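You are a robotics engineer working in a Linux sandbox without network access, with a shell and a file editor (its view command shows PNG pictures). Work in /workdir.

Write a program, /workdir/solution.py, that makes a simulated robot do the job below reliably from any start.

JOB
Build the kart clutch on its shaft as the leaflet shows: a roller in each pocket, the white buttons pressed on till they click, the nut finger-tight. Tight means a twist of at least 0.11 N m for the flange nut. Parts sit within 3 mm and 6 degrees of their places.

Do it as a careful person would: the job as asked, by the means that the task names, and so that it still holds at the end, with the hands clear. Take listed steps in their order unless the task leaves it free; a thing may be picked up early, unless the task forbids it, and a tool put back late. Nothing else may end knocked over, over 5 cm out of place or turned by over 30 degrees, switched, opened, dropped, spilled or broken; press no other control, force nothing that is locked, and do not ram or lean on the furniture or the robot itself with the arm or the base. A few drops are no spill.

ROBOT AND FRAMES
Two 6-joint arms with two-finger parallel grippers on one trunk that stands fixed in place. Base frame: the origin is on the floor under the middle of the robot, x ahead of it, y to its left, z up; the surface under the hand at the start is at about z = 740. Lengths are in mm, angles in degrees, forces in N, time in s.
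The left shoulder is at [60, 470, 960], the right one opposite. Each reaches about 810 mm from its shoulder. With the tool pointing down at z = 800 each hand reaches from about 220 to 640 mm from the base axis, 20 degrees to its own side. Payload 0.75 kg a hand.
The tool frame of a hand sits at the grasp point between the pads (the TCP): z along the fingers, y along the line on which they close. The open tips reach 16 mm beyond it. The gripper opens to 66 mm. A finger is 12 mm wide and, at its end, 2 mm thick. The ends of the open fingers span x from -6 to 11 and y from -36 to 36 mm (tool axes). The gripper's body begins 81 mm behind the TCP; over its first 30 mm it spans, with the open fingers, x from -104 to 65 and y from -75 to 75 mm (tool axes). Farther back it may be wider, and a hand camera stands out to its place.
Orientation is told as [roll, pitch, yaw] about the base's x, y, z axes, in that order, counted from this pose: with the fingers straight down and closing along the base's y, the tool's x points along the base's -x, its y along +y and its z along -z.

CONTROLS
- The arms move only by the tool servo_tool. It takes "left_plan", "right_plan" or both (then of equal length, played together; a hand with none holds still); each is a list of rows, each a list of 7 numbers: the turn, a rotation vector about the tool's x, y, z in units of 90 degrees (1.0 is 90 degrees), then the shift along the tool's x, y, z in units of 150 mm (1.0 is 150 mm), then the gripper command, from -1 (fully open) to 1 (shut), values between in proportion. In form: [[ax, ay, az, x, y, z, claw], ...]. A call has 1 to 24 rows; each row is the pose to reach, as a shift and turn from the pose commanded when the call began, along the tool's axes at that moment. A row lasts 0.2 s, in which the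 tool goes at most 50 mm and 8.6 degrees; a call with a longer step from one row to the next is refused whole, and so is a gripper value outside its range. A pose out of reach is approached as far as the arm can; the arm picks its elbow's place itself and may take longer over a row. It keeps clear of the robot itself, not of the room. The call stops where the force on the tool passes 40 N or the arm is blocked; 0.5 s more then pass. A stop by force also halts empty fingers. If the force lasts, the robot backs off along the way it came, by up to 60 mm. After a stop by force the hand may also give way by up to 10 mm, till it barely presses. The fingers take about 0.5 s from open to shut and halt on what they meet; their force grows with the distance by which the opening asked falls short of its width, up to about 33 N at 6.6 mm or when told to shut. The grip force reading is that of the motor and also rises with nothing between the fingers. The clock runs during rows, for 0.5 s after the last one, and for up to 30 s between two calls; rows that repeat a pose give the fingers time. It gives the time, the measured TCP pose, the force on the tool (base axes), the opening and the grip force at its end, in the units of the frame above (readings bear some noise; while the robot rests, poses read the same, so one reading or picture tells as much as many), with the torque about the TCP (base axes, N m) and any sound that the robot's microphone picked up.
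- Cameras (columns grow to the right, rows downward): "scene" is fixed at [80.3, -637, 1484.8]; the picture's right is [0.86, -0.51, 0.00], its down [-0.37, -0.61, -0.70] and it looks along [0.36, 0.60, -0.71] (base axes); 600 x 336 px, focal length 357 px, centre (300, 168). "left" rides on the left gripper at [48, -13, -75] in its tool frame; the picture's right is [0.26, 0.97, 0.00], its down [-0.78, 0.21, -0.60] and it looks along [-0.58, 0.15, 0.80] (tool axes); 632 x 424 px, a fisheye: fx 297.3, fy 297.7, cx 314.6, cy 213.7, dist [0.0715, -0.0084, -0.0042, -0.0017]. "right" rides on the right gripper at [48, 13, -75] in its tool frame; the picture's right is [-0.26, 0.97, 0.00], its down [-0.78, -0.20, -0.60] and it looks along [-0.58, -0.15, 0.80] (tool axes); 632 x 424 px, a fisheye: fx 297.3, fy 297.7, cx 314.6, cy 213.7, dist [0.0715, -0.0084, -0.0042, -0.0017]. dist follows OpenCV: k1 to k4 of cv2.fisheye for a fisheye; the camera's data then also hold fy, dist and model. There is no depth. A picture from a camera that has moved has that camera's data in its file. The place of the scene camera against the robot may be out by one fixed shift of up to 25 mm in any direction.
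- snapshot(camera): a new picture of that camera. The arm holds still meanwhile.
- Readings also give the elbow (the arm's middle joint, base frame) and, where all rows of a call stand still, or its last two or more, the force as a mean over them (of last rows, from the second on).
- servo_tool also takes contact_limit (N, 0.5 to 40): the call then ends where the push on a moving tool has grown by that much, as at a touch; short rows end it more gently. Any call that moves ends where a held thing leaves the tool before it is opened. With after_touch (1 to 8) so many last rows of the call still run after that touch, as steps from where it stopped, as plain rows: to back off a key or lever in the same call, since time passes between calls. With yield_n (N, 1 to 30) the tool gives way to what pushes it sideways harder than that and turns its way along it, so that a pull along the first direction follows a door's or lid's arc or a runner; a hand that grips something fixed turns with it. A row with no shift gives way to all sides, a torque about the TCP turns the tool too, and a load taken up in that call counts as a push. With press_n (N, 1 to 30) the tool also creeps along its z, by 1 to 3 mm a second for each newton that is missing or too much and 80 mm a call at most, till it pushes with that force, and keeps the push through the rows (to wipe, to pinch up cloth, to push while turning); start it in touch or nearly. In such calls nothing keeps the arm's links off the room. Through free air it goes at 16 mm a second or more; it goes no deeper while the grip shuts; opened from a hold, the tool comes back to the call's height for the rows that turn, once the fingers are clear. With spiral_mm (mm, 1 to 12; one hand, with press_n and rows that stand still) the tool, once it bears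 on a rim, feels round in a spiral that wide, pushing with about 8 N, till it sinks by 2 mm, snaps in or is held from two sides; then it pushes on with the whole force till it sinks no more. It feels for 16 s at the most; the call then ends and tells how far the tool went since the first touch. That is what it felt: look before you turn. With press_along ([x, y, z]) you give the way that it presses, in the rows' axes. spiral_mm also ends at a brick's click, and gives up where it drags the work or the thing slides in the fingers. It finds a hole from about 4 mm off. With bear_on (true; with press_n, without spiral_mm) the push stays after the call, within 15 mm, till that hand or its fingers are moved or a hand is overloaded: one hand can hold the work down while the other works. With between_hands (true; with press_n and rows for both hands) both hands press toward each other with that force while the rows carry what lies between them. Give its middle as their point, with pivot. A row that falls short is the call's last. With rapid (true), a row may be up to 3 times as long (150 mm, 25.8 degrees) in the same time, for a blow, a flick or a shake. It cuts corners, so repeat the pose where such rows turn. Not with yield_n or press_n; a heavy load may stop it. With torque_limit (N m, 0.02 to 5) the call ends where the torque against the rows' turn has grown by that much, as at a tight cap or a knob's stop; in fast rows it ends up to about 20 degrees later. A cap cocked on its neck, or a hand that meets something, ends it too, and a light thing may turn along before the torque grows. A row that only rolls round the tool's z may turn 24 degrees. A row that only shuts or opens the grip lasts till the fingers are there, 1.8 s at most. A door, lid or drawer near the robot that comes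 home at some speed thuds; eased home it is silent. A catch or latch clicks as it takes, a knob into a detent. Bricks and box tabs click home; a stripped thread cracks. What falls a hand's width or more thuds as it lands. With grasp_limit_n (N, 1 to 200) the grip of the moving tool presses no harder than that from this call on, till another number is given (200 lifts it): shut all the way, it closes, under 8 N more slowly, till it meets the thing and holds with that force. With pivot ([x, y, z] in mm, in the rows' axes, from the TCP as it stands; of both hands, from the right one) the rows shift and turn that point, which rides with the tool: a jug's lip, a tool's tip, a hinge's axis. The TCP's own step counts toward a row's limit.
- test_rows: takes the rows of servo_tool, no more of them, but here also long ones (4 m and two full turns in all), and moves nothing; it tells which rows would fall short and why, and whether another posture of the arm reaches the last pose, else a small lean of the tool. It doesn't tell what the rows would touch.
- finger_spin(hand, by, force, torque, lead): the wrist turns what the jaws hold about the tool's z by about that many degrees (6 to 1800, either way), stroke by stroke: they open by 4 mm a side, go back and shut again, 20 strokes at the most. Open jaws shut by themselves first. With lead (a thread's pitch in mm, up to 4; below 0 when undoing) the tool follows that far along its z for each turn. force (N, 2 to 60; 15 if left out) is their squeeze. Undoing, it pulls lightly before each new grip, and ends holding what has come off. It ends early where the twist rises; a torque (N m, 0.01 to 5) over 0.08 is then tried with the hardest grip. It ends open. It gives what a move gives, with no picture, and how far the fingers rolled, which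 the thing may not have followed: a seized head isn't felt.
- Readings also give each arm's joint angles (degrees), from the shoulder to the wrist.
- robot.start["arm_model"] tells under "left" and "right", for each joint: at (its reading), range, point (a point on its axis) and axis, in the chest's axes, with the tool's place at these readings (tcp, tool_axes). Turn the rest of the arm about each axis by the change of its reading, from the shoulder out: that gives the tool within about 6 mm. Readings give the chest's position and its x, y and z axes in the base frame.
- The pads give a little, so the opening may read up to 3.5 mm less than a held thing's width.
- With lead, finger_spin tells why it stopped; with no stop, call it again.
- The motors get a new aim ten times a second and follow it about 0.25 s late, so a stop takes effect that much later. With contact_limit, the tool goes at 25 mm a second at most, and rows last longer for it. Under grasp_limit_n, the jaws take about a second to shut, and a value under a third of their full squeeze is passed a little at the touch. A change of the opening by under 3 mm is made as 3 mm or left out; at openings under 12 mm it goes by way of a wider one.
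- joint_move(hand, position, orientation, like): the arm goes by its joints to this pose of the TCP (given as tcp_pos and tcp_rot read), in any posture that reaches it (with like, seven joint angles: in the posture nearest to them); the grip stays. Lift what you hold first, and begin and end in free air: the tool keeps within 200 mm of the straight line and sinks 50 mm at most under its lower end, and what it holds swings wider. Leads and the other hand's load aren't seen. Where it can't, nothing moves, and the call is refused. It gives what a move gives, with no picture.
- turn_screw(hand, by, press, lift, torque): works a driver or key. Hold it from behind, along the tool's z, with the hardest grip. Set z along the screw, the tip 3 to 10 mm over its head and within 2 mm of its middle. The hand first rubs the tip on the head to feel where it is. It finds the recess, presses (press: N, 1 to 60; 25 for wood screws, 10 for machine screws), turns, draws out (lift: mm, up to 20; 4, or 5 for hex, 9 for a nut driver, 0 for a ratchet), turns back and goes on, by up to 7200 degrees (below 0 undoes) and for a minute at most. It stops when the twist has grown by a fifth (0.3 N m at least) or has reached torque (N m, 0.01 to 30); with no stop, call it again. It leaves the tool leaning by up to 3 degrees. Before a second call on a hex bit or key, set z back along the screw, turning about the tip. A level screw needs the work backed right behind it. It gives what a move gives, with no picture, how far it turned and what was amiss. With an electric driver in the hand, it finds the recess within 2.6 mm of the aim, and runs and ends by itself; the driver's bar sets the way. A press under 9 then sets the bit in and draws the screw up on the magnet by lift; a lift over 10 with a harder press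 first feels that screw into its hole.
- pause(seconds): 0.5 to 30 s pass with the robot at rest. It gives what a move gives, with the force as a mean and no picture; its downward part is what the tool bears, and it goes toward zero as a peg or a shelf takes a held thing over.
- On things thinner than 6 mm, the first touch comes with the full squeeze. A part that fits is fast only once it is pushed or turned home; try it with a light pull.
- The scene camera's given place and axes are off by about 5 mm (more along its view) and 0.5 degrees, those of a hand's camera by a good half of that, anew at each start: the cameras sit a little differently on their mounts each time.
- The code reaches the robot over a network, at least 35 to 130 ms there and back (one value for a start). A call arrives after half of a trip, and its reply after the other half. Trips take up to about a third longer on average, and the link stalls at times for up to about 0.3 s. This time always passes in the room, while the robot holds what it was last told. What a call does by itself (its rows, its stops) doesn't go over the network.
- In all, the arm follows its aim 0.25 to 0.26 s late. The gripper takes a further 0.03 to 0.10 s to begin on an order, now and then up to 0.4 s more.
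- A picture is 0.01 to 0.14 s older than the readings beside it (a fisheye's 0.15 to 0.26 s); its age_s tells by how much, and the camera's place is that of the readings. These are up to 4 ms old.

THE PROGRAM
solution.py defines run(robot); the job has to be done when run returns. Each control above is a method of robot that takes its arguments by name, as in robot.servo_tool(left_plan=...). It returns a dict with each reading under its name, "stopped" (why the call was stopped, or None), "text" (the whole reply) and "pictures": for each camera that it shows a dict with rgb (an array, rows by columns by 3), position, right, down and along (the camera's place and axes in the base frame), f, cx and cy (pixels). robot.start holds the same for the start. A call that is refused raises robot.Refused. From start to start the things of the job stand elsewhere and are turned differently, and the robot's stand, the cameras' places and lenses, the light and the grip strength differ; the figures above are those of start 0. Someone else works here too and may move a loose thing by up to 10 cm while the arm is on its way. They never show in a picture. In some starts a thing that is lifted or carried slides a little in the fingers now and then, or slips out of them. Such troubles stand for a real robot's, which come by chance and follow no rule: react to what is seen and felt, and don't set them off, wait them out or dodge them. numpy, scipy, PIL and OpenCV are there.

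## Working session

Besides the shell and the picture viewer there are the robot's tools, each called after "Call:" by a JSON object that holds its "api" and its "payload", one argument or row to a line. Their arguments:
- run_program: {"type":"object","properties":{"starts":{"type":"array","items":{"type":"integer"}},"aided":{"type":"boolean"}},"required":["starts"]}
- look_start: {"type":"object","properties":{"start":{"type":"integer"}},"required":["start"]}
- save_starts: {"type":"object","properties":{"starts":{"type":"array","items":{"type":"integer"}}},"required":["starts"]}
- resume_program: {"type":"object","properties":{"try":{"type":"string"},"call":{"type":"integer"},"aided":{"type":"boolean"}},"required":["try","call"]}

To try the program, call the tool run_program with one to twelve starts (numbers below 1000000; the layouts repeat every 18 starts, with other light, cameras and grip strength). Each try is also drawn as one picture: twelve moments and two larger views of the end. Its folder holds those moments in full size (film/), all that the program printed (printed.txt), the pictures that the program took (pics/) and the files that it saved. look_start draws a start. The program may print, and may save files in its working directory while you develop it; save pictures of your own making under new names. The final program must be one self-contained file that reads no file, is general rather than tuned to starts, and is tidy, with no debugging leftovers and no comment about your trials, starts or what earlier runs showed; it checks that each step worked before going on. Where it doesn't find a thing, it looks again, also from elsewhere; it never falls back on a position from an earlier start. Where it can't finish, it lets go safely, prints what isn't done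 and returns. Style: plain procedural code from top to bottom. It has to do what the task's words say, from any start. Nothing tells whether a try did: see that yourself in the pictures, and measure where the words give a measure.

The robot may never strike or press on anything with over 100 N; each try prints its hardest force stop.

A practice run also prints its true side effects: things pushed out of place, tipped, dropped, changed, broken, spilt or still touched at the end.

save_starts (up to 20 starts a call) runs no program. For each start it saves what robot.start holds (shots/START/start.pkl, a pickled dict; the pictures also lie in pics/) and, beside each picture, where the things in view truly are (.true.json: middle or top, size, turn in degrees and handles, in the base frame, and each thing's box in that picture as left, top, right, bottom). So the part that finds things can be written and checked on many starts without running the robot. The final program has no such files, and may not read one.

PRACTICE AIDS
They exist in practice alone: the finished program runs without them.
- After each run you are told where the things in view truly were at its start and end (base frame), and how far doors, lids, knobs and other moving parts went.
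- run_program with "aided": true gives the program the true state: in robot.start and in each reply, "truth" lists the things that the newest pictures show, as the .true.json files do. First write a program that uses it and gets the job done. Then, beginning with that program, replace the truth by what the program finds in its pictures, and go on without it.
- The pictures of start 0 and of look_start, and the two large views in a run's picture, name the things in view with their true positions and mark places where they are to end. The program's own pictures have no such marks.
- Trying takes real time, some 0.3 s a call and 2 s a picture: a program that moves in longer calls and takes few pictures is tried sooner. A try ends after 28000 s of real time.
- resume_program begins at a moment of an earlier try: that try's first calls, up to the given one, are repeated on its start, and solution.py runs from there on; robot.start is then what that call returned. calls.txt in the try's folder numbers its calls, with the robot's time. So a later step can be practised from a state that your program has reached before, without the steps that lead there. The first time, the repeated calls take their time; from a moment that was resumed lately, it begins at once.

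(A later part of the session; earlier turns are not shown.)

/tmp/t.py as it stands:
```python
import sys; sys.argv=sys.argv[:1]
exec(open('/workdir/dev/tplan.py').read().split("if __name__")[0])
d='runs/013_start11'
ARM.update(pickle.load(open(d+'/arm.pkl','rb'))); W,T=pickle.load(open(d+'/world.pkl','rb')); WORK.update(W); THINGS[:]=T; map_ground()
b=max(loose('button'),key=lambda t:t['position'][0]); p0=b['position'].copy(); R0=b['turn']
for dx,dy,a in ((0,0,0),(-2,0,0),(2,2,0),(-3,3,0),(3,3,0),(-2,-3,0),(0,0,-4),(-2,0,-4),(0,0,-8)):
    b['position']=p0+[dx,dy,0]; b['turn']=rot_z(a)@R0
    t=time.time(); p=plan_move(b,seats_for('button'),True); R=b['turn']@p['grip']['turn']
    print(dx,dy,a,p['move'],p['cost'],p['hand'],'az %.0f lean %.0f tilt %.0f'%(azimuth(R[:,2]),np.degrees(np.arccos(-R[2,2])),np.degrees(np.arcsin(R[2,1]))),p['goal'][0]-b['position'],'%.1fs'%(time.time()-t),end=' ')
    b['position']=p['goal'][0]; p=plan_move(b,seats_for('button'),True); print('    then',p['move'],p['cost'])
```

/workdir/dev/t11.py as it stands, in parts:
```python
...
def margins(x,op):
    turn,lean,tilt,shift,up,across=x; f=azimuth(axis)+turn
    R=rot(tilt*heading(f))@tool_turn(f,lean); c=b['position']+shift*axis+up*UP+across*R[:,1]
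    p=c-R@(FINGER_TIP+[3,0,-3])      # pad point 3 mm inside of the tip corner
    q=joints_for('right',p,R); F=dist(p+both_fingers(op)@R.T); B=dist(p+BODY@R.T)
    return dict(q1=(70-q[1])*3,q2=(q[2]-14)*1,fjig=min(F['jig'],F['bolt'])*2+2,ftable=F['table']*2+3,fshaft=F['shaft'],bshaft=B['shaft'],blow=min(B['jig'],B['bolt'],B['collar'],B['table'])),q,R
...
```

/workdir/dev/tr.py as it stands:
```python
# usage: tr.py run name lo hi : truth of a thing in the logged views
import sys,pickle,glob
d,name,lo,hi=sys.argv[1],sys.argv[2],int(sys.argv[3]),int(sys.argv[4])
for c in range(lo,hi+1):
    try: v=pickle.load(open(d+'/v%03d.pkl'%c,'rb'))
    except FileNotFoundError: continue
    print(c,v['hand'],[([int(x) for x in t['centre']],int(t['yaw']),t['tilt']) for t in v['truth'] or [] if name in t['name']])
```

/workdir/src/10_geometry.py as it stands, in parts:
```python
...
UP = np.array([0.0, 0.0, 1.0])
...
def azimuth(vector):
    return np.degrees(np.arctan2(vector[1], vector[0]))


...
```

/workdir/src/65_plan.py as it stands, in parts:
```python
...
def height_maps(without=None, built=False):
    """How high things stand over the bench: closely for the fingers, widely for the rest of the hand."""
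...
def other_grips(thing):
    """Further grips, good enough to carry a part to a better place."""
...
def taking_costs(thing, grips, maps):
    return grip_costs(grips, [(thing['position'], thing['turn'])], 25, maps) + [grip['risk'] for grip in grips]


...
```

Call:
{"api": "run_program", "payload": {
  "starts": [11,29,47,65],
  "aided": true
}}

```text
start 11: the program ran to its end; ended at 364 s after 141 calls; force stops 0; side effects: none; picture: runs/028_start11/film.png
truly, at the start (base frame, mm): shaft spacer middle [355.0, -49.0, 745.0], turned 38.0 degrees; fixed sheave middle [521.0, 141.0, 769.0], turned -2.0 degrees; idler bushing middle [629.0, 226.0, 747.0], turned 103.0 degrees; sliding sheave middle [603.0, 336.0, 756.0], turned -26.0 degrees; roller weight middle [602.0, -214.0, 757.0], turned -30.0 degrees; roller weight middle [581.0, -250.0, 757.0], turned -30.0 degrees; roller weight middle [560.0, -286.0, 757.0], turned -30.0 degrees; roller weight middle [645.0, -239.0, 757.0], turned -30.0 degrees; roller weight middle [624.0, -275.0, 757.0], turned -30.0 degrees; roller weight middle [603.0, -312.0, 757.0], turned -30.0 degrees; ramp plate middle [613.0, -464.0, 748.0], turned 17.0 degrees; thick washer middle [483.0, -334.0, 742.0], turned -84.0 degrees; slide button middle [330.0, -235.0, 746.0], turned -130.0 degrees; slide button middle [363.0, -126.0, 746.0], turned -142.0 degrees; slide button middle [621.0, -40.0, 746.0], turned 63.0 degrees; flange nut middle [423.0, 34.0, 747.0], turned 68.0 degrees
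truly, at the end (base frame, mm): shaft spacer middle [355.0, -49.0, 745.0], turned 38.0 degrees; fixed sheave middle [521.0, 141.0, 769.0], turned -2.0 degrees; idler bushing middle [629.0, 226.0, 747.0], turned 103.0 degrees; sliding sheave middle [603.0, 336.0, 756.0], turned -26.0 degrees; roller weight middle [602.0, -214.0, 757.0], turned -30.0 degrees; roller weight middle [560.0, -286.0, 757.0], turned -30.0 degrees; roller weight middle [645.0, -239.0, 757.0], turned -30.0 degrees; ramp plate middle [613.0, -464.0, 748.0], turned 17.0 degrees; thick washer middle [483.0, -334.0, 742.0], turned -84.0 degrees; slide button middle [330.0, -235.0, 746.0], turned -130.0 degrees; slide button middle [363.0, -126.0, 746.0], turned -142.0 degrees; flange nut middle [423.0, 34.0, 747.0], turned 68.0 degrees
calibration: 3235 marks, misfit 0.34 mm
drag 9.1 [625. -39. 746.] [634. -93. 746.]
shift 5.5 [634. -93. 746.] [310.  80. 746.]
setback the button is not where it was
drag 9.8 [628. -41. 746.] [637. -95. 746.]
shift 5.3 [637. -95. 746.] [ 310. -120.  746.]
setback the button is not where it was
drag 11.6 [633. -42. 746.] [643. -96. 746.]
shift 5.3 [643. -96. 746.] [ 390. -200.  746.]
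setback the button is not where it was
not done: spacer, fixed sheave, idler, sliding sheave, roller, roller, roller, roller, roller, roller, button, button, button, ramp plate, washer, nut

start 29: the program ran to its end; ended at 380 s after 144 calls; force stops 0; side effects: none; picture: runs/028_start29/film.png
truly, at the start (base frame, mm): shaft spacer middle [355.0, -49.0, 745.0], turned 38.0 degrees; fixed sheave middle [521.0, 141.0, 769.0], turned -2.0 degrees; idler bushing middle [629.0, 225.0, 747.0], turned 103.0 degrees; sliding sheave middle [603.0, 336.0, 756.0], turned -26.0 degrees; roller weight middle [602.0, -214.0, 757.0], turned -30.0 degrees; roller weight middle [581.0, -250.0, 757.0], turned -30.0 degrees; roller weight middle [560.0, -286.0, 757.0], turned -30.0 degrees; roller weight middle [645.0, -239.0, 757.0], turned -30.0 degrees; roller weight middle [624.0, -275.0, 757.0], turned -30.0 degrees; roller weight middle [603.0, -312.0, 757.0], turned -30.0 degrees; ramp plate middle [613.0, -464.0, 748.0], turned 17.0 degrees; thick washer middle [483.0, -334.0, 742.0], turned -84.0 degrees; slide button middle [330.0, -236.0, 746.0], turned -130.0 degrees; slide button middle [363.0, -126.0, 746.0], turned -142.0 degrees; slide button middle [621.0, -40.0, 746.0], turned 63.0 degrees; flange nut middle [423.0, 33.0, 747.0], turned 68.0 degrees
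truly, at the end (base frame, mm): shaft spacer middle [355.0, -49.0, 745.0], turned 38.0 degrees; fixed sheave middle [521.0, 141.0, 769.0], turned -2.0 degrees; idler bushing middle [629.0, 225.0, 747.0], turned 103.0 degrees; sliding sheave middle [603.0, 336.0, 756.0], turned -26.0 degrees; roller weight middle [602.0, -214.0, 757.0], turned -30.0 degrees; roller weight middle [581.0, -250.0, 757.0], turned -30.0 degrees; roller weight middle [560.0, -286.0, 757.0], turned -30.0 degrees; roller weight middle [624.0, -275.0, 757.0], turned -30.0 degrees; roller weight middle [603.0, -312.0, 757.0], turned -30.0 degrees; ramp plate middle [613.0, -464.0, 748.0], turned 17.0 degrees; thick washer middle [483.0, -334.0, 742.0], turned -84.0 degrees; slide button middle [330.0, -236.0, 746.0], turned -130.0 degrees; slide button middle [363.0, -126.0, 746.0], turned -142.0 degrees; slide button middle [635.0, -46.0, 746.0], turned -20.0 degrees; flange nut middle [423.0, 33.0, 747.0], turned 68.0 degrees
calibration: 2874 marks, misfit 0.28 mm
drag 8.5 [624. -40. 746.] [633. -94. 746.]
shift 5.5 [633. -94. 746.] [310.  80. 746.]
setback the button is not where it was
drag 9.9 [627. -41. 746.] [637. -96. 746.]
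shift 5.6 [637. -96. 746.] [ 390. -200.  746.]
setback the button is not where it was
drag 10.3 [632. -43. 746.] [641. -98. 746.]
shift 5.1 [641. -98. 746.] [ 310. -120.  746.]
setback the button is not where it was
not done: spacer, fixed sheave, idler, sliding sheave, roller, roller, roller, roller, roller, roller, button, button, button, ramp plate, washer, nut

start 47: the program ran to its end; ended at 364 s after 141 calls; force stops 0; side effects: none; picture: runs/028_start47/film.png
truly, at the start (base frame, mm): shaft spacer middle [355.0, -49.0, 745.0], turned 38.0 degrees; fixed sheave middle [521.0, 141.0, 769.0], turned -2.0 degrees; idler bushing middle [629.0, 225.0, 747.0], turned 103.0 degrees; sliding sheave middle [603.0, 336.0, 756.0], turned -26.0 degrees; roller weight middle [602.0, -214.0, 757.0], turned -30.0 degrees; roller weight middle [581.0, -250.0, 757.0], turned -30.0 degrees; roller weight middle [560.0, -286.0, 757.0], turned -30.0 degrees; roller weight middle [645.0, -239.0, 757.0], turned -30.0 degrees; roller weight middle [624.0, -275.0, 757.0], turned -30.0 degrees; roller weight middle [603.0, -312.0, 757.0], turned -30.0 degrees; ramp plate middle [613.0, -464.0, 748.0], turned 17.0 degrees; thick washer middle [483.0, -334.0, 742.0], turned -84.0 degrees; slide button middle [330.0, -236.0, 746.0], turned -130.0 degrees; slide button middle [363.0, -126.0, 746.0], turned -142.0 degrees; flange nut middle [423.0, 33.0, 747.0], turned 68.0 degrees
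truly, at the end (base frame, mm): shaft spacer middle [355.0, -49.0, 745.0], turned 38.0 degrees; fixed sheave middle [521.0, 141.0, 769.0], turned -2.0 degrees; idler bushing middle [629.0, 225.0, 747.0], turned 103.0 degrees; sliding sheave middle [603.0, 336.0, 756.0], turned -26.0 degrees; roller weight middle [602.0, -214.0, 757.0], turned -30.0 degrees; roller weight middle [581.0, -250.0, 757.0], turned -30.0 degrees; roller weight middle [560.0, -286.0, 757.0], turned -30.0 degrees; roller weight middle [645.0, -239.0, 757.0], turned -30.0 degrees; roller weight middle [624.0, -275.0, 757.0], turned -30.0 degrees; roller weight middle [603.0, -312.0, 757.0], turned -30.0 degrees; ramp plate middle [613.0, -464.0, 748.0], turned 17.0 degrees; thick washer middle [483.0, -334.0, 742.0], turned -84.0 degrees; slide button middle [330.0, -236.0, 746.0], turned -130.0 degrees; slide button middle [363.0, -126.0, 746.0], turned -142.0 degrees; slide button middle [631.0, -45.0, 746.0], turned -14.0 degrees; flange nut middle [423.0, 33.0, 747.0], turned 68.0 degrees
calibration: 3134 marks, misfit 0.26 mm
drag 9.4 [624. -39. 746.] [634. -94. 746.]
shift 5.6 [634. -94. 746.] [310.  80. 746.]
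setback the button is not where it was
drag 9.2 [625. -43. 746.] [634. -97. 746.]
shift 6.1 [634. -97. 746.] [ 390. -200.  746.]
setback the button is not where it was
drag 9.5 [632. -45. 746.] [642. -99. 746.]
shift 6.1 [642. -99. 746.] [310. -80. 746.]
setback the button is not where it was
not done: spacer, fixed sheave, idler, sliding sheave, roller, roller, roller, roller, roller, roller, button, button, button, ramp plate, washer, nut

start 65: the program ran to its end; ended at 360 s after 142 calls; force stops 0; side effects: none; picture: runs/028_start65/film.png
truly, at the start (base frame, mm): shaft spacer middle [355.0, -49.0, 745.0], turned 38.0 degrees; fixed sheave middle [521.0, 141.0, 769.0], turned -2.0 degrees; idler bushing middle [629.0, 226.0, 747.0], turned 103.0 degrees; sliding sheave middle [603.0, 336.0, 756.0], turned -26.0 degrees; roller weight middle [602.0, -214.0, 757.0], turned -30.0 degrees; roller weight middle [581.0, -250.0, 757.0], turned -30.0 degrees; roller weight middle [560.0, -286.0, 757.0], turned -30.0 degrees; roller weight middle [645.0, -239.0, 757.0], turned -30.0 degrees; roller weight middle [624.0, -275.0, 757.0], turned -30.0 degrees; roller weight middle [603.0, -312.0, 757.0], turned -30.0 degrees; ramp plate middle [613.0, -464.0, 748.0], turned 17.0 degrees; thick washer middle [483.0, -334.0, 742.0], turned -84.0 degrees; slide button middle [330.0, -235.0, 746.0], turned -130.0 degrees; slide button middle [363.0, -126.0, 746.0], turned -142.0 degrees; slide button middle [621.0, -40.0, 746.0], turned 63.0 degrees; flange nut middle [423.0, 34.0, 747.0], turned 68.0 degrees
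truly, at the end (base frame, mm): shaft spacer middle [355.0, -49.0, 745.0], turned 38.0 degrees; fixed sheave middle [521.0, 141.0, 769.0], turned -2.0 degrees; idler bushing middle [629.0, 226.0, 747.0], turned 103.0 degrees; sliding sheave middle [603.0, 336.0, 756.0], turned -26.0 degrees; roller weight middle [602.0, -214.0, 757.0], turned -30.0 degrees; roller weight middle [581.0, -250.0, 757.0], turned -30.0 degrees; roller weight middle [560.0, -286.0, 757.0], turned -30.0 degrees; roller weight middle [645.0, -239.0, 757.0], turned -30.0 degrees; roller weight middle [624.0, -275.0, 757.0], turned -30.0 degrees; roller weight middle [603.0, -312.0, 757.0], turned -30.0 degrees; ramp plate middle [613.0, -464.0, 748.0], turned 17.0 degrees; thick washer middle [483.0, -334.0, 742.0], turned -84.0 degrees; slide button middle [330.0, -235.0, 746.0], turned -130.0 degrees; slide button middle [363.0, -126.0, 746.0], turned -142.0 degrees; slide button middle [633.0, -45.0, 746.0], turned -26.0 degrees; flange nut middle [423.0, 34.0, 747.0], turned 68.0 degrees
calibration: 3355 marks, misfit 0.33 mm
drag 9.1 [625. -40. 746.] [634. -94. 746.]
shift 5.6 [634. -94. 746.] [310.  80. 746.]
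setback the button is not where it was
drag 9.2 [625. -41. 746.] [634. -95. 746.]
shift 6.2 [634. -95. 746.] [ 390. -200.  746.]
setback the button is not where it was
drag 9.5 [630. -42. 746.] [639. -96. 746.]
shift 5.7 [639. -96. 746.] [ 310. -120.  746.]
setback the button is not where it was
not done: spacer, fixed sheave, idler, sliding sheave, roller, roller, roller, roller, roller, roller, button, button, button, ramp plate, washer, nut
```

```bash
cd /workdir && for s in 11 47; do grep -v "None stops so far" runs/028_start$s/dbg.txt | awk '$1>60' | grep -v -E "spot|  fits" | cut -c1-150 | sed -n 1,26p; python3 dev/tr.py runs/028_start$s button 62 141 | sed 's/(\[3[0-9, -]*\], -1[0-9]*, 90)//g' | awk 'NR%3==1' | head -8; done
```

```text
64   hole 0.95 0.43 0.45
64 sight button [0.8 2.4 0. ] 1.98 90.00 0.43 1.00
66 bring 1 [-0.3 -0.1 -1.8]
67 down [-0.5  0.7  0. ] [-1.2 -1.   2. ]
68 press [-1.3 -0.9 -5.7] [-3.  -1.1  5.2] 8.00
69 drag [ 0.  -1.1 -2. ] [ 4.5  2.5 -2.2] 8.00
70 drag [ 4.5 -8.6 -1.7] [ 6.5  5.1 -1.3] 7.80
71 drag [ 4.  -5.8 -0. ] [ 6.3  4.5 -2. ] 8.00
72 == button right 5.51 shift 41/39 10/39
75 sight failed button [-14.6  16.    0. ] 0.00 0.01
75 SETBACK the button is not where it was
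89 == button right 9.77 drag 72/52 72/52
93   hole 0.63 0.52 0.50
93 sight button [0.2 1.5 0. ] 2.82 90.00 0.52 1.00
94 bring 0 [-1.1 -0.3 -0.9]
95 down [0.4 0.5 0.8] [-4.7 -2.4  2.6]
96 press [-1.1 -1.  -5. ] [-2.8 -1.9  4. ] 7.70
97 drag [-2.4  0.5 -4.1] [ 5.3  2.6 -2.3] 7.50
98 drag [ 0.5 -0.5  1.2] [ 6.7  3.3 -3.8] 7.50
99 drag [0.1 0.6 2.2] [ 7.   3.1 -3.8] 7.50
100 == button right 5.29 shift 55/34 -40/35
103 sight failed button [-15.7  16.    0. ] 0.00 0.00
103 SETBACK the button is not where it was
117 == button right 11.63 drag 74/52 74/52
121   hole 0.95 0.52 0.48
121 sight button [-0.5  0.8  0. ] 4.16 90.00 0.52 1.00
64 right [, , ([621, -40, 746], 63, 90)]
85 right [, , ([624, -41, 746], -27, 90)]
103 right [, , ([629, -42, 746], -31, 90)]
117 right [, , ([629, -42, 746], -31, 90)]
64   hole 0.87 0.47 0.41
64 sight button [0. 1. 0.] 1.37 90.00 0.47 1.00
66 bring 1 [ 0.  -0.  -2.5]
69 down [-0.2  0.5  0.5] [-0.6 -0.2 -0.9]
70 press [-2.  -1.5 -4.7] [-3.7 -2.5  6.5] 8.00
71 drag [  3.9 -10.1  -5.5] [5.2 4.9 0.7] 7.60
72 drag [ 2.8 -6.4 -0.6] [ 8.1  6.  -1.4] 7.20
73 drag [ 3.3 -7.9  0.9] [ 7.4  5.3 -1.6] 7.20
74 == button right 5.58 shift 34/35 0/35
77 sight failed button [-15.4 -15.7   0. ] 0.00 0.01
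77 SETBACK the button is not where it was
90 == button right 9.17 drag 71/50 71/50
93   hole 0.88 0.55 0.51
93 sight button [1.4 1.4 0. ] 1.27 90.00 0.55 1.00
94 bring 0 [0.2 0.6 2.2]
95 down [-0.1  0.1 -0. ] [-0.8 -0.5  1.6]
96 press [-2.2 -0.7 -4. ] [-1.6 -0.8  3.3] 8.40
97 drag [-2.9  2.  -0.7] [ 6.1  2.9 -2.9] 8.40
98 drag [ 0.2 -1.   0.7] [ 6.8  4.2 -3.2] 8.40
99 drag [-1.1  2.   2.6] [ 6.5  3.1 -3.4] 8.40
100 == button right 6.12 shift -135/-34 100/-35
104 sight failed button [-15.6   9.5   0. ] 0.00 0.04
104 SETBACK the button is not where it was
118 == button right 9.50 drag 72/49 72/49
121   hole 1.19 0.61 0.49
121 sight button [-0.5 -0.5  0. ] 0.94 90.00 0.61 1.00
64 right [, , ([621, -40, 746], 63, 90)]
87 right [, , ([622, -42, 746], -27, 90)]
104 right [, , ([628, -45, 746], -13, 90)]
118 right [, , ([628, -45, 746], -13, 90)]
```

```bash
cd /workdir && sed '/^for op in/,$d' dev/t11.py > /tmp/t.py && cat >> /tmp/t.py <<'EOF'
p0=b['position'].copy(); out=np.cross(axis,UP)
for dd in (5,10,15,22,30,40):
    b['position']=p0+dd*out; op=21
    r=differential_evolution(lambda x:-min(v for k,v in margins(x,op)[0].items() if k[0]!='f' or v<3),[(-25,25),(25,65),(-30,30),(-7,8),(-1,1),(-1,1)],seed=1,maxiter=40,popsize=12,tol=1e-3,polish=False)
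    m,q,R=margins(r.x,op); print(dd,b['position'][:2],r.x,{k:float(round(v,1)) for k,v in m.items()},'lean az',azimuth(R[:,2]).round(),np.degrees(np.arccos(-R[2,2])).round(), taking_costs(b,other_grips(b),height_maps(b)).min())
EOF
python3 /tmp/t.py
```

```text
[623.42 -39.94 746.5 ] 66.652312353241 [547.41 -60.12 740.  ]
5 [628.01 -41.92] [-20.35  46.92  26.79  -6.9    0.91   0.75] {'q1': 1.3, 'q2': 31.3, 'fjig': 1.5, 'ftable': 1.0, 'fshaft': 18.2, 'bshaft': 1.3, 'blow': 1.1} lean az 69.0 52.0 inf
10 [632.6 -43.9] [-14.94  49.34  18.78  -6.85   0.36   0.18] {'q1': 1.6, 'q2': 31.3, 'fjig': 1.6, 'ftable': 2.2, 'fshaft': 22.0, 'bshaft': 1.6, 'blow': 1.6} lean az 67.0 52.0 inf
15 [637.19 -45.88] [-16.49  49.15  17.35  -6.97   0.93  -0.96] {'q1': 2.5, 'q2': 31.5, 'fjig': 5.7, 'ftable': 3.2, 'fshaft': 26.1, 'bshaft': 2.7, 'blow': 2.7} lean az 65.0 51.0 inf
22 [643.62 -48.65] [ 17.88  34.95 -25.44  -2.54   0.99  -0.98] {'q1': 1.8, 'q2': 25.9, 'fjig': 1.8, 'ftable': 1.6, 'fshaft': 14.0, 'bshaft': 2.4, 'blow': 10.0} lean az 53.0 42.0 inf
30 [650.96 -51.82] [-16.22  49.33   7.79  -6.67   0.77  -0.99] {'q1': 3.8, 'q2': 31.4, 'fjig': 9.6, 'ftable': 7.0, 'fshaft': 34.3, 'bshaft': 3.5, 'blow': 3.7} lean az 57.0 50.0 inf
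40 [660.14 -55.79] [  3.47  46.78 -19.45  -6.93   0.8   -0.85] {'q1': 4.7, 'q2': 32.0, 'fjig': 3.0, 'ftable': 3.2, 'fshaft': 33.1, 'bshaft': 5.1, 'blow': 4.9} lean az 53.0 50.0 inf
```

```bash
cd /workdir && sed '/^for op in/,$d' dev/t11.py | sed 's/p=c-R@(FINGER_TIP+\[3,0,-3\])/p=c-R@(FINGER_TIP+[np.sign(-R[2,0])*4*min(1,abs(R[2,0])*2),0,0])/' > /tmp/t.py && cat >> /tmp/t.py <<'EOF'
p0=b['position'].copy(); out=np.cross(axis,UP)
for dd,up in ((-2,0),(-2,-1.5),(0,0),(5,0),(5,-1.5),(10,-1.5)):
  for tl in ((-10,10),(10,45)):
    b['position']=p0+dd*out; op=20
    r=differential_evolution(lambda x:-min(v for k,v in margins(x,op)[0].items()),[(-30,25),(25,65),tl,(-7,8),(up-0.1,up),(-1,1)],seed=1,maxiter=40,popsize=12,tol=1e-3,polish=False)
    m,q,R=margins(r.x,op); print(dd,r.x.round(1),{k:float(round(v,1)) for k,v in m.items() if k not in('q2','fshaft')},'lean az',azimuth(R[:,2]).round(),np.degrees(np.arccos(-R[2,2])).round())
EOF
python3 /tmp/t.py
```

```text
[623.42 -39.94 746.5 ] 66.652312353241 [547.41 -60.12 740.  ]
-2 [-19.2  35.5   5.9  -1.4  -0.    0. ] {'q1': -1.4, 'fjig': -4.4, 'ftable': 12.3, 'bshaft': -5.0, 'blow': 18.0} lean az 56.0 36.0
-2 [-21.9  45.5  31.2  -3.9  -0.    0.9] {'q1': 0.2, 'fjig': 0.1, 'ftable': 3.2, 'bshaft': 0.6, 'blow': 0.5} lean az 72.0 53.0
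-2 [-21.4  38.3   9.7   0.8  -1.6   0.9] {'q1': 2.9, 'fjig': -5.0, 'ftable': 7.9, 'bshaft': -5.2, 'blow': 15.3} lean az 57.0 39.0
-2 [-24.7  43.2  31.9  -3.4  -1.5  -0.2] {'q1': -1.3, 'fjig': -1.5, 'ftable': -1.0, 'bshaft': -1.4, 'blow': 0.0} lean az 71.0 52.0
0 [-16.9  36.    6.7  -3.9  -0.    0.5] {'q1': -2.2, 'fjig': -4.2, 'ftable': 12.1, 'bshaft': -5.1, 'blow': 19.8} lean az 59.0 37.0
0 [-24.3  44.2  31.6  -5.4  -0.1  -0.4] {'q1': 0.9, 'fjig': 0.9, 'ftable': 1.7, 'bshaft': 1.4, 'blow': 1.7} lean az 71.0 52.0
5 [-4.2 52.   9.9 -2.8 -0.  -0.8] {'q1': -1.3, 'fjig': -1.4, 'ftable': 10.0, 'bshaft': -1.4, 'blow': 1.2} lean az 70.0 53.0
5 [-21.6  46.3  27.6  -7.   -0.    0.5] {'q1': 3.1, 'fjig': 4.4, 'ftable': 4.0, 'bshaft': 3.0, 'blow': 3.1} lean az 69.0 52.0
5 [-4.8 48.9  9.9 -5.3 -1.5 -1. ] {'q1': -2.5, 'fjig': -2.8, 'ftable': 7.0, 'bshaft': -2.8, 'blow': 4.9} lean az 70.0 50.0
5 [-21.3  45.8  26.8  -6.9  -1.5   1. ] {'q1': 2.1, 'fjig': 1.8, 'ftable': 1.8, 'bshaft': 1.7, 'blow': 3.0} lean az 69.0 52.0
10 [-6.4 52.7  9.8 -1.6 -1.6 -0.9] {'q1': -0.9, 'fjig': -0.9, 'ftable': 6.9, 'bshaft': -0.8, 'blow': -1.0} lean az 68.0 53.0
10 [-15.5  49.1  19.3  -6.9  -1.5   0.2] {'q1': 3.1, 'fjig': 3.1, 'ftable': 3.8, 'bshaft': 3.0, 'blow': 3.0} lean az 67.0 52.0
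```

```bash
cd /workdir && wc -l src/*.py && ls dev runs | head -100
```

```text
  142 src/10_geometry.py
  106 src/20_camera.py
   39 src/25_hand.py
   94 src/30_calibration.py
  137 src/40_edges.py
  166 src/50_motion.py
   46 src/55_survey.py
  264 src/60_find.py
  278 src/65_plan.py
  371 src/70_handling.py
  108 src/80_rings.py
  168 src/85_pockets.py
  104 src/90_run.py
 2023 total
dev:
base.py
cal0.pkl
crop.py
e1.py
e2.py
e3.py
e4.py
e5.py
e6.py
e7.py
ed.py
fitk.py
full.py
jl.py
kin.py
lagfit.py
lg.sh
lib.py
mont.py
mot.py
poses_009_start0.pkl
poses_009_start22.pkl
rz.py
sfm.py
sh.py
show.py
spy.py
survopt.py
t11.py
t11b.py
tbut.py
tcal.py
tfind.py
tgrip.py
thand.py
thand2.py
tinhand.py
tmem.py
top.py
tplan.py
tplan2.py
tr.py
tsight.py
tstray.py
x1.py
x10.py
x11.py
x2.py
x3.py
x4.py
x5.py
x6.py
x7.py
x8.py
x9.py

runs:
002_start1
003_start0
004_start0
005_start0
006_start0
007_start0
008_start0
009_start0
009_start22
010_start0
011_start0
011_start1
012_start0
013_start10
013_start11
013_start12
013_start13
013_start2
013_start22
013_start3
013_start5
013_start6
013_start7
013_start8
013_start9
014_start0
015_start0
015_start5
015_start6
016_start0
017_start5
018_start5
019_start5
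020_start5
021_start5
022_start0
022_start13
022_start5
023_start0
023_start13
023_start3
023_start5
```

```bash
cd /workdir && cat src/10_geometry.py src/20_camera.py src/25_hand.py src/30_calibration.py
```

```text
import cv2
import numpy as np
from scipy.spatial.transform import Rotation

# ---------------------------------------------------------------- geometry

HANDS = ('left', 'right')
OTHER = {'left': 'right', 'right': 'left'}
UP = np.array([0.0, 0.0, 1.0])
TOOL_DOWN = np.diag([-1.0, 1.0, -1.0])
TABLE = 740.0


def rot(vector):
    """Rotation matrix of a rotation vector in degrees."""
    return cv2.Rodrigues(np.radians(np.asarray(vector, float)))[0]


def rotvec(matrix):
    return Rotation.from_matrix(matrix).as_rotvec(degrees=True)


def rot_x(angle):
    return rot([angle, 0, 0])


def rot_y(angle):
    return rot([0, angle, 0])


def rot_z(angle):
    return rot([0, 0, angle])


def wrap(angle, period=360.0):
    return (angle + period / 2) % period - period / 2


def unit(vector):
    return vector / np.maximum(np.linalg.norm(vector, axis=-1, keepdims=True), 1e-9)


def heading(angle):
    """Level unit vector at an azimuth in degrees."""
    return np.array([np.cos(np.radians(angle)), np.sin(np.radians(angle)), 0.0])


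def azimuth(vector):
    return np.degrees(np.arctan2(vector[1], vector[0]))


def gap(a, b):
    """Level distance between two points."""
    return np.hypot(a[0] - b[0], a[1] - b[1])


def at_height(point, z):
    return np.array([point[0], point[1], z], float)


def tool_turn(facing, lean):
    """Tool axes with the camera looking toward `facing` and the fingers leaning that way."""
    return rot_z(facing) @ rot_y(-lean) @ TOOL_DOWN


# ---------------------------------------------------------------- kinematics
# Joint vectors: base turn, shoulder, elbow, forearm roll, wrist pitch, tool roll.

SHOULDER = {'left': np.array([60.0, 470.0, 959.6]), 'right': np.array([60.0, -470.0, 959.6])}
UPPER_ARM = np.array([60.0, 0.0, 300.0])
FOREARM, HAND_LENGTH = 300.0, 199.4
MIRROR = np.array([-1, 1, 1, -1, 1, -1])
LOAD = {'left': 0.0, 'right': 0.0}


def chain(hand, q):
    """Tool position and axes, and each joint's axis and pivot."""
    base = rot_z(q[0])
    upper = base @ rot_y(q[1])
    fore = upper @ rot_y(q[2])
    rolled = fore @ rot_z(q[3])
    pitched = rolled @ rot_y(q[4])
    tool = pitched @ rot_z(q[5])
    shoulder = SHOULDER[hand]
    elbow = shoulder + upper @ UPPER_ARM
    wrist = elbow + FOREARM * fore[:, 2]
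    axes = np.array([base[:, 2], upper[:, 1], fore[:, 1], rolled[:, 2], pitched[:, 1], tool[:, 2]])
    pivots = np.array([shoulder, shoulder, elbow, wrist, wrist, wrist])
    return wrist + HAND_LENGTH * tool[:, 2], tool, axes, pivots


def forward(hand, q):
    return chain(hand, q)[:2]


def jacobian(hand, q):
    """Tool shift (mm) and turn (degrees) for each degree of each joint."""
    tip, _, axes, pivots = chain(hand, q)
    return np.vstack([np.radians(np.cross(axes, tip - pivots).T), axes.T])


def inverse(hand, positions, turns):
    """Elbow-up joint angles for one or many tool poses; beyond the arm's length the elbow is straight."""
    wrist = positions - HAND_LENGTH * turns[..., 2] - SHOULDER[hand]
    upper, crank = np.linalg.norm(UPPER_ARM), np.arctan2(UPPER_ARM[0], UPPER_ARM[2])
    span = np.clip(np.linalg.norm(wrist, axis=-1), 60, upper + FOREARM - 0.01)
    lift = np.arccos((upper ** 2 + span ** 2 - FOREARM ** 2) / (2 * upper * span))
    q0 = np.arctan2(wrist[..., 1], wrist[..., 0])
    q1 = np.arctan2(np.hypot(wrist[..., 0], wrist[..., 1]), wrist[..., 2]) - lift - crank
    q2 = np.arccos((span ** 2 - upper ** 2 - FOREARM ** 2) / (2 * upper * FOREARM)) + crank
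    rest = Rotation.from_euler('ZY', np.stack([q0, q1 + q2], -1)).inv().as_matrix() @ turns
    return np.degrees(np.stack([q0, q1, q2, np.arctan2(rest[..., 1, 2], rest[..., 0, 2]),
                                np.arccos(np.clip(rest[..., 2, 2], -1, 1)),
                                np.arctan2(rest[..., 2, 1], -rest[..., 2, 0])], -1))


def weight_torque(hand, q):
    """Rough torque of the arm's weight and its load about each joint, in N m."""
    tip, tool, axes, pivots = chain(hand, q)
    shoulder, elbow, wrist = pivots[1:4]
    places = np.array([(shoulder + elbow) / 2, (elbow + wrist) / 2, wrist, wrist + 90 * tool[:, 2],
                       tip + 10 * tool[:, 2]])
    masses = np.array([1.2, 1.0, 0.6, 0.7, LOAD[hand]])
    carried = np.arange(6)[:, None] <= np.array([1, 2, 4, 5, 5])
    levers = ((places - pivots[:, None]) * (masses * carried)[..., None]).sum(1)
    return (np.cross(levers, -0.0098 * UP) * axes).sum(1)


def read_joints(hand, reply):
    """Joint angles of a reply, sharpened with the finer tool and elbow readings."""
    listed = np.delete(reply[hand + '_joint angles'], 2) * (MIRROR if hand == 'left' else 1)
    turn = Rotation.from_euler('xyz', reply[hand + '_tcp_rot'], degrees=True).as_matrix() @ TOOL_DOWN
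    tip, tool, axes, pivots = chain(hand, listed)
    elbow = np.zeros((3, 6))
    elbow[:, :2] = np.radians(np.cross(axes[:2], pivots[2] - pivots[:2]).T)
    weights = np.repeat([10, 20, 2, 25], [3, 3, 3, 6])
    rows = np.vstack([jacobian(hand, listed), elbow, np.eye(6)])
    errors = np.r_[reply[hand + '_tcp_pos'] - tip, rotvec(turn @ tool.T),
                   reply[hand + '_elbow'] - pivots[2], np.zeros(6)]
    return listed + np.linalg.lstsq(rows * weights[:, None], errors * weights, rcond=None)[0]


# ---------------------------------------------------------------- true poses
# The readings come from the motors. The true pose is the read one corrected by
# joint offsets, sag under the arm's weight, and a shifted base and camera mount.

TERMS = {'offset': [1.0, 1.5, 1.5, 2.0, 2.0, 3.0], 'sag': [0.0, 0.05, 0.1, 0.2, 0.2, 0.0],
         'base_shift': [3.0] * 3, 'base_turn': [0.4] * 3, 'mount_shift': [3.0] * 3, 'mount_turn': [0.3] * 3}
ARM = {hand: {term: np.zeros(len(spread)) for term, spread in TERMS.items()} for hand in HANDS}


def true_tool(hand, q):
    """True tool position and axes at these joint readings."""
    arm = ARM[hand]
    tip, tool = forward(hand, q + arm['offset'] + arm['sag'] * weight_torque(hand, q))
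    base = rot(arm['base_turn'])
    return SHOULDER[hand] + arm['base_shift'] + base @ (tip - SHOULDER[hand]), base @ tool


def rough_joints(hand, positions, turns):
    """Joint readings for one or many true tool poses, leaving out the sag."""
    arm = ARM[hand]
    base = rot(arm['base_turn'])
    positions = SHOULDER[hand] + (positions - SHOULDER[hand] - arm['base_shift']) @ base
    return inverse(hand, positions, base.T @ turns) - arm['offset']


def joints_for(hand, position, turn):
    """Joint readings at which the tool truly has this pose."""
    q = rough_joints(hand, position, turn)
    return q - ARM[hand]['sag'] * weight_torque(hand, q)


def mount(hand):
    """The camera's place and axes in the tool frame."""
    arm = ARM[hand]
    place, axes = arm['lens']['mount']
    return place + arm['mount_shift'], rot(arm['mount_turn']) @ axes


def locate(view):
    """Give a picture its true tool and camera pose."""
    tip, tool = true_tool(view['hand'], view['q'])
    place, axes = mount(view['hand'])
    view.update(tip=tip, tool=tool, eye=tip + tool @ place, axes=tool @ axes)
    return view


# ---------------------------------------------------------------- pictures

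def learn_lens(hand, reply):
    picture = reply['pictures'][hand]
    tool = Rotation.from_euler('xyz', reply[hand + '_tcp_rot'], degrees=True).as_matrix() @ TOOL_DOWN
    axes = np.array([picture['right'], picture['down'], picture['along']]).T
    ARM[hand]['lens'] = {
        'focal': np.array([picture['f'], picture.get('fy', picture['f'])]),
        'centre': np.array([picture['cx'], picture['cy']]),
        'dist': np.array(picture['dist']) if 'dist' in picture else None,
        'mount': (tool.T @ (np.array(picture['position']) - reply[hand + '_tcp_pos']),
                  Rotation.from_matrix(tool.T @ axes).as_matrix())}


def to_pixels(hand, local):
    """Pixels of points given in the camera's axes."""
    lens = ARM[hand]['lens']
    side = np.maximum(np.hypot(local[..., 0], local[..., 1]), 1e-9)
    angle = np.arctan2(side, local[..., 2])
    if lens['dist'] is None:
        radius = np.tan(np.minimum(angle, 1.5))
    else:
        angle = np.minimum(angle, 1.4)
        radius = angle * np.polyval(np.r_[lens['dist'][::-1], 1], angle ** 2)
    return lens['centre'] + lens['focal'] * local[..., :2] * (radius / side)[..., None]


def project(view, points):
    return to_pixels(view['hand'], (points - view['eye']) @ view['axes'])


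def sample(image, pixels, interpolation=cv2.INTER_LINEAR):
    """Values of an image at an array of pixel positions; zero outside."""
    grid = np.ascontiguousarray(pixels.reshape(-1, pixels.shape[-2], 2), np.float32)
    values = cv2.remap(image, grid, None, interpolation)
    return values.reshape(pixels.shape[:-1] + image.shape[2:])


def blur(image, sigma):
    return cv2.GaussianBlur(image, (0, 0), sigma)


def disc(radius):
    return cv2.getStructuringElement(cv2.MORPH_ELLIPSE, (2 * int(radius) + 1,) * 2)


def level_grid(low, high, z, step=1.0):
    """Points of a level rectangle; rows run along x, columns along y."""
    x, y = np.meshgrid(np.arange(low[0], high[0], step), np.arange(low[1], high[1], step), indexing='ij')
    return np.dstack([x, y, np.full_like(x, z)])


def top_view(view, grid, flattest=0.5):
    """The picture resampled on a level grid, and where that is of use."""
    pixels = project(view, grid)
    steepness = (view['eye'][2] - grid[..., 2]) / np.linalg.norm(grid - view['eye'], axis=-1)
    seen = (sample(view['clear'], pixels, cv2.INTER_NEAREST) > 0) & (steepness > flattest)
    return sample(view['rgb'], pixels).astype(np.float32), seen


# ---------------------------------------------------------------- the hand's shape

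def lattice(xs, ys, zs):
    return np.array([[x, y, z] for x in xs for y in ys for z in zs], float)


FINGER_TIP = np.array([3.0, 0.6, 15.8])
HAND_BODY = np.vstack([lattice((-22, 0, 22), np.linspace(-75, 75, 8), (-76,)),
                       lattice((-22, 22), np.linspace(-75, 75, 8), (-102,)),
                       lattice((42, 63), (-22, 0, 22), (-72, -92)),
                       lattice((-108, -85, -62, -38), (-24, 0, 24), (-100, -135)),
                       lattice((-28, 28), (-26, 0, 26), (-125, -150, -175, -200))])


def finger_points(width, side):
    """Points on one finger, in the tool frame."""
    return np.array([[x, FINGER_TIP[1] + side * (width / 2 + y), FINGER_TIP[2] - depth]
                     for depth in (0, 4, 9, 15, 22, 30, 42, 56, 72, 90)
                     for x in np.linspace(-2 - 0.39 * min(depth, 58), 8 + 0.3 * min(depth, 62), 3)
                     for y in (0.14 * depth, 2 + 0.44 * min(depth, 60))])


def clear_of_fingers(view):
    """Mask of the pixels that show neither a finger nor the dark rim of the lens."""
    hand = view['hand']
    place, axes = mount(hand)
    hidden = np.zeros(view['rgb'].shape[:2], np.uint8)
    for side in (-1, 1):
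        pixels = to_pixels(hand, (finger_points(view['width'], side) - place) @ axes).reshape(-1, 6, 2)
        for near, far in zip(pixels, pixels[1:]):
            cv2.fillConvexPoly(hidden, cv2.convexHull(np.vstack([near, far]).round().astype(np.int32)), 1)
    hidden = cv2.dilate(hidden, disc(4))
    lens = ARM[hand]['lens']
    rows, columns = np.indices(hidden.shape)
    off_axis = np.hypot(columns - lens['centre'][0], rows - lens['centre'][1]) / lens['focal'][0]
    clear = ((hidden == 0) & (off_axis < 1.1)).astype(np.uint8)
    return cv2.copyMakeBorder(clear[3:-3, 3:-3], 3, 3, 3, 3, cv2.BORDER_CONSTANT)


# ---------------------------------------------------------------- self-calibration

BENCH_LOW, BENCH_HIGH, MAP_STEP = (150, -720), (790, 720), 2.0


def grain_marks(view):
    """Knots and specks of the bench top: places, rays in the camera's axes, descriptors."""
    low = np.maximum(view['eye'][:2] - 480, BENCH_LOW)
    grid = level_grid(low, np.minimum(view['eye'][:2] + 480, BENCH_HIGH), TABLE)
    top, seen = top_view(view, grid)
    logs = np.log(blur(top, 1.2) + 8)
    tint = logs - np.median(logs[seen], axis=0)
    light = tint.mean(2)
    wood = seen & (np.linalg.norm(tint - light[..., None], axis=2) < 0.17) & (light > -0.6)
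    wood = cv2.morphologyEx(wood.astype(np.uint8), cv2.MORPH_CLOSE, disc(4)) & seen
    grey, weight = np.log(top.mean(2) + 8), wood.astype(np.float32)
    detail = (grey - blur(grey * weight, 12) / (blur(weight, 12) + 1e-4)) * weight
    detail = np.clip(128 + 300 * blur(detail, 0.9), 0, 255).astype(np.uint8)
    sift = cv2.SIFT_create(nfeatures=1500, contrastThreshold=0.012, edgeThreshold=6)
    spots = {k.pt: cv2.KeyPoint(*k.pt, k.size, 0, k.response, k.octave)
             for k in sift.detect(detail, cv2.erode(wood, disc(6))) if k.size < 14}
    if len(spots) < 12:
        return None
    spots, descriptors = sift.compute(detail, list(spots.values()))
    places = np.array([grid[0, 0] + [k.pt[1] - 0.25, k.pt[0] - 0.25, 0] for k in spots])
    return places, unit((places - view['eye']) @ view['axes']), descriptors


def match_marks(a, b, radius, tolerance):
    """Rays of the marks that two pictures have in common."""
    apart = np.hypot(*(a[0][:, None, k] - b[0][None, :, k] for k in range(2)))
    unlike = (a[2] ** 2).sum(1)[:, None] + (b[2] ** 2).sum(1) - 2 * a[2] @ b[2].T + 1e8 * (apart > radius)
    nearest = unlike.argmin(1)
    best = np.partition(unlike, 1, axis=1)
    first = np.flatnonzero((best[:, 0] < 300 ** 2) & (best[:, 0] < 0.72 * best[:, 1])
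                           & (unlike.argmin(0)[nearest] == np.arange(len(nearest))))
    if len(first) < 12:
        return None
    warp, agreed = cv2.findHomography(a[0][first, :2], b[0][nearest[first], :2], cv2.RANSAC, tolerance)
    if warp is None or agreed.sum() < 12:
        return None
    first = first[agreed.ravel() > 0]
    return a[1][first], b[1][nearest[first]]


def adjust_terms(views, pairs):
    """Fit the correction terms so that matched rays meet on the bench; gives the misfit in mm."""
    slots = [(hand, term, k, spread) for hand in HANDS for term, spreads in TERMS.items()
             for k, spread in enumerate(spreads) if spread]
    spreads = np.array([slot[3] for slot in slots])
    owners = [np.concatenate([[pair[k]] * len(pair[2]) for pair in pairs]) for k in (0, 1)]
    rays = [np.concatenate([pair[k] for pair in pairs]) for k in (2, 3)]

    def misfit(values):
        for (hand, term, k, _), value in zip(slots, values):
            ARM[hand][term][k] = value
        eyes = np.array([locate(view)['eye'] for view in views])
        axes = np.array([view['axes'] for view in views])
        hits, ranges = [], 0
        for owner, ray in zip(owners, rays):
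            way = np.einsum('nij,nj->ni', axes[owner], ray)
            length = (TABLE - eyes[owner, 2]) / way[:, 2]
            hits.append(eyes[owner, :2] + way[:, :2] * length[:, None])
            ranges = ranges + length
        return ((hits[0] - hits[1]) * (700 / ranges)[:, None]).ravel()

    values = np.array([ARM[hand][term][k] for hand, term, k, _ in slots])
    for softness in (8, 3, 1.5, 0.7, 0.7):
        errors = misfit(values)
        slopes = np.array([misfit(values + 0.01 * step) - errors for step in np.eye(len(slots))]).T / 0.01
        weighted = slopes.T * (0.5 / (1 + (errors / softness) ** 2))
        values -= np.linalg.solve(weighted @ slopes + np.diag(spreads ** -2.0),
                                  weighted @ errors + values / spreads ** 2)
    return np.median(np.abs(misfit(values)))


def calibrate(views):
    """Find the arms' correction terms from the survey; tells whether that worked."""
    for radius, tolerance in ((90, 3.0), (7, 1.3)):
        marks = [grain_marks(locate(view)) for view in views]
        pairs = []
        for i, a in enumerate(marks):
            for j, b in enumerate(marks[:i]):
                common = match_marks(a, b, radius, tolerance) if a and b else None
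                if common:
                    pairs.append((i, j) + common)
        if len(pairs) < len(views):
            return False
        misfit = adjust_terms(views, pairs)
    tied = [views[k]['hand'] for k in {k for pair in pairs for k in pair[:2]}]
    print('calibration: %d marks, misfit %.2f mm' % (sum(len(pair[2]) for pair in pairs), misfit))
    return misfit < 0.7 and all(tied.count(hand) >= 6 for hand in HANDS)
```

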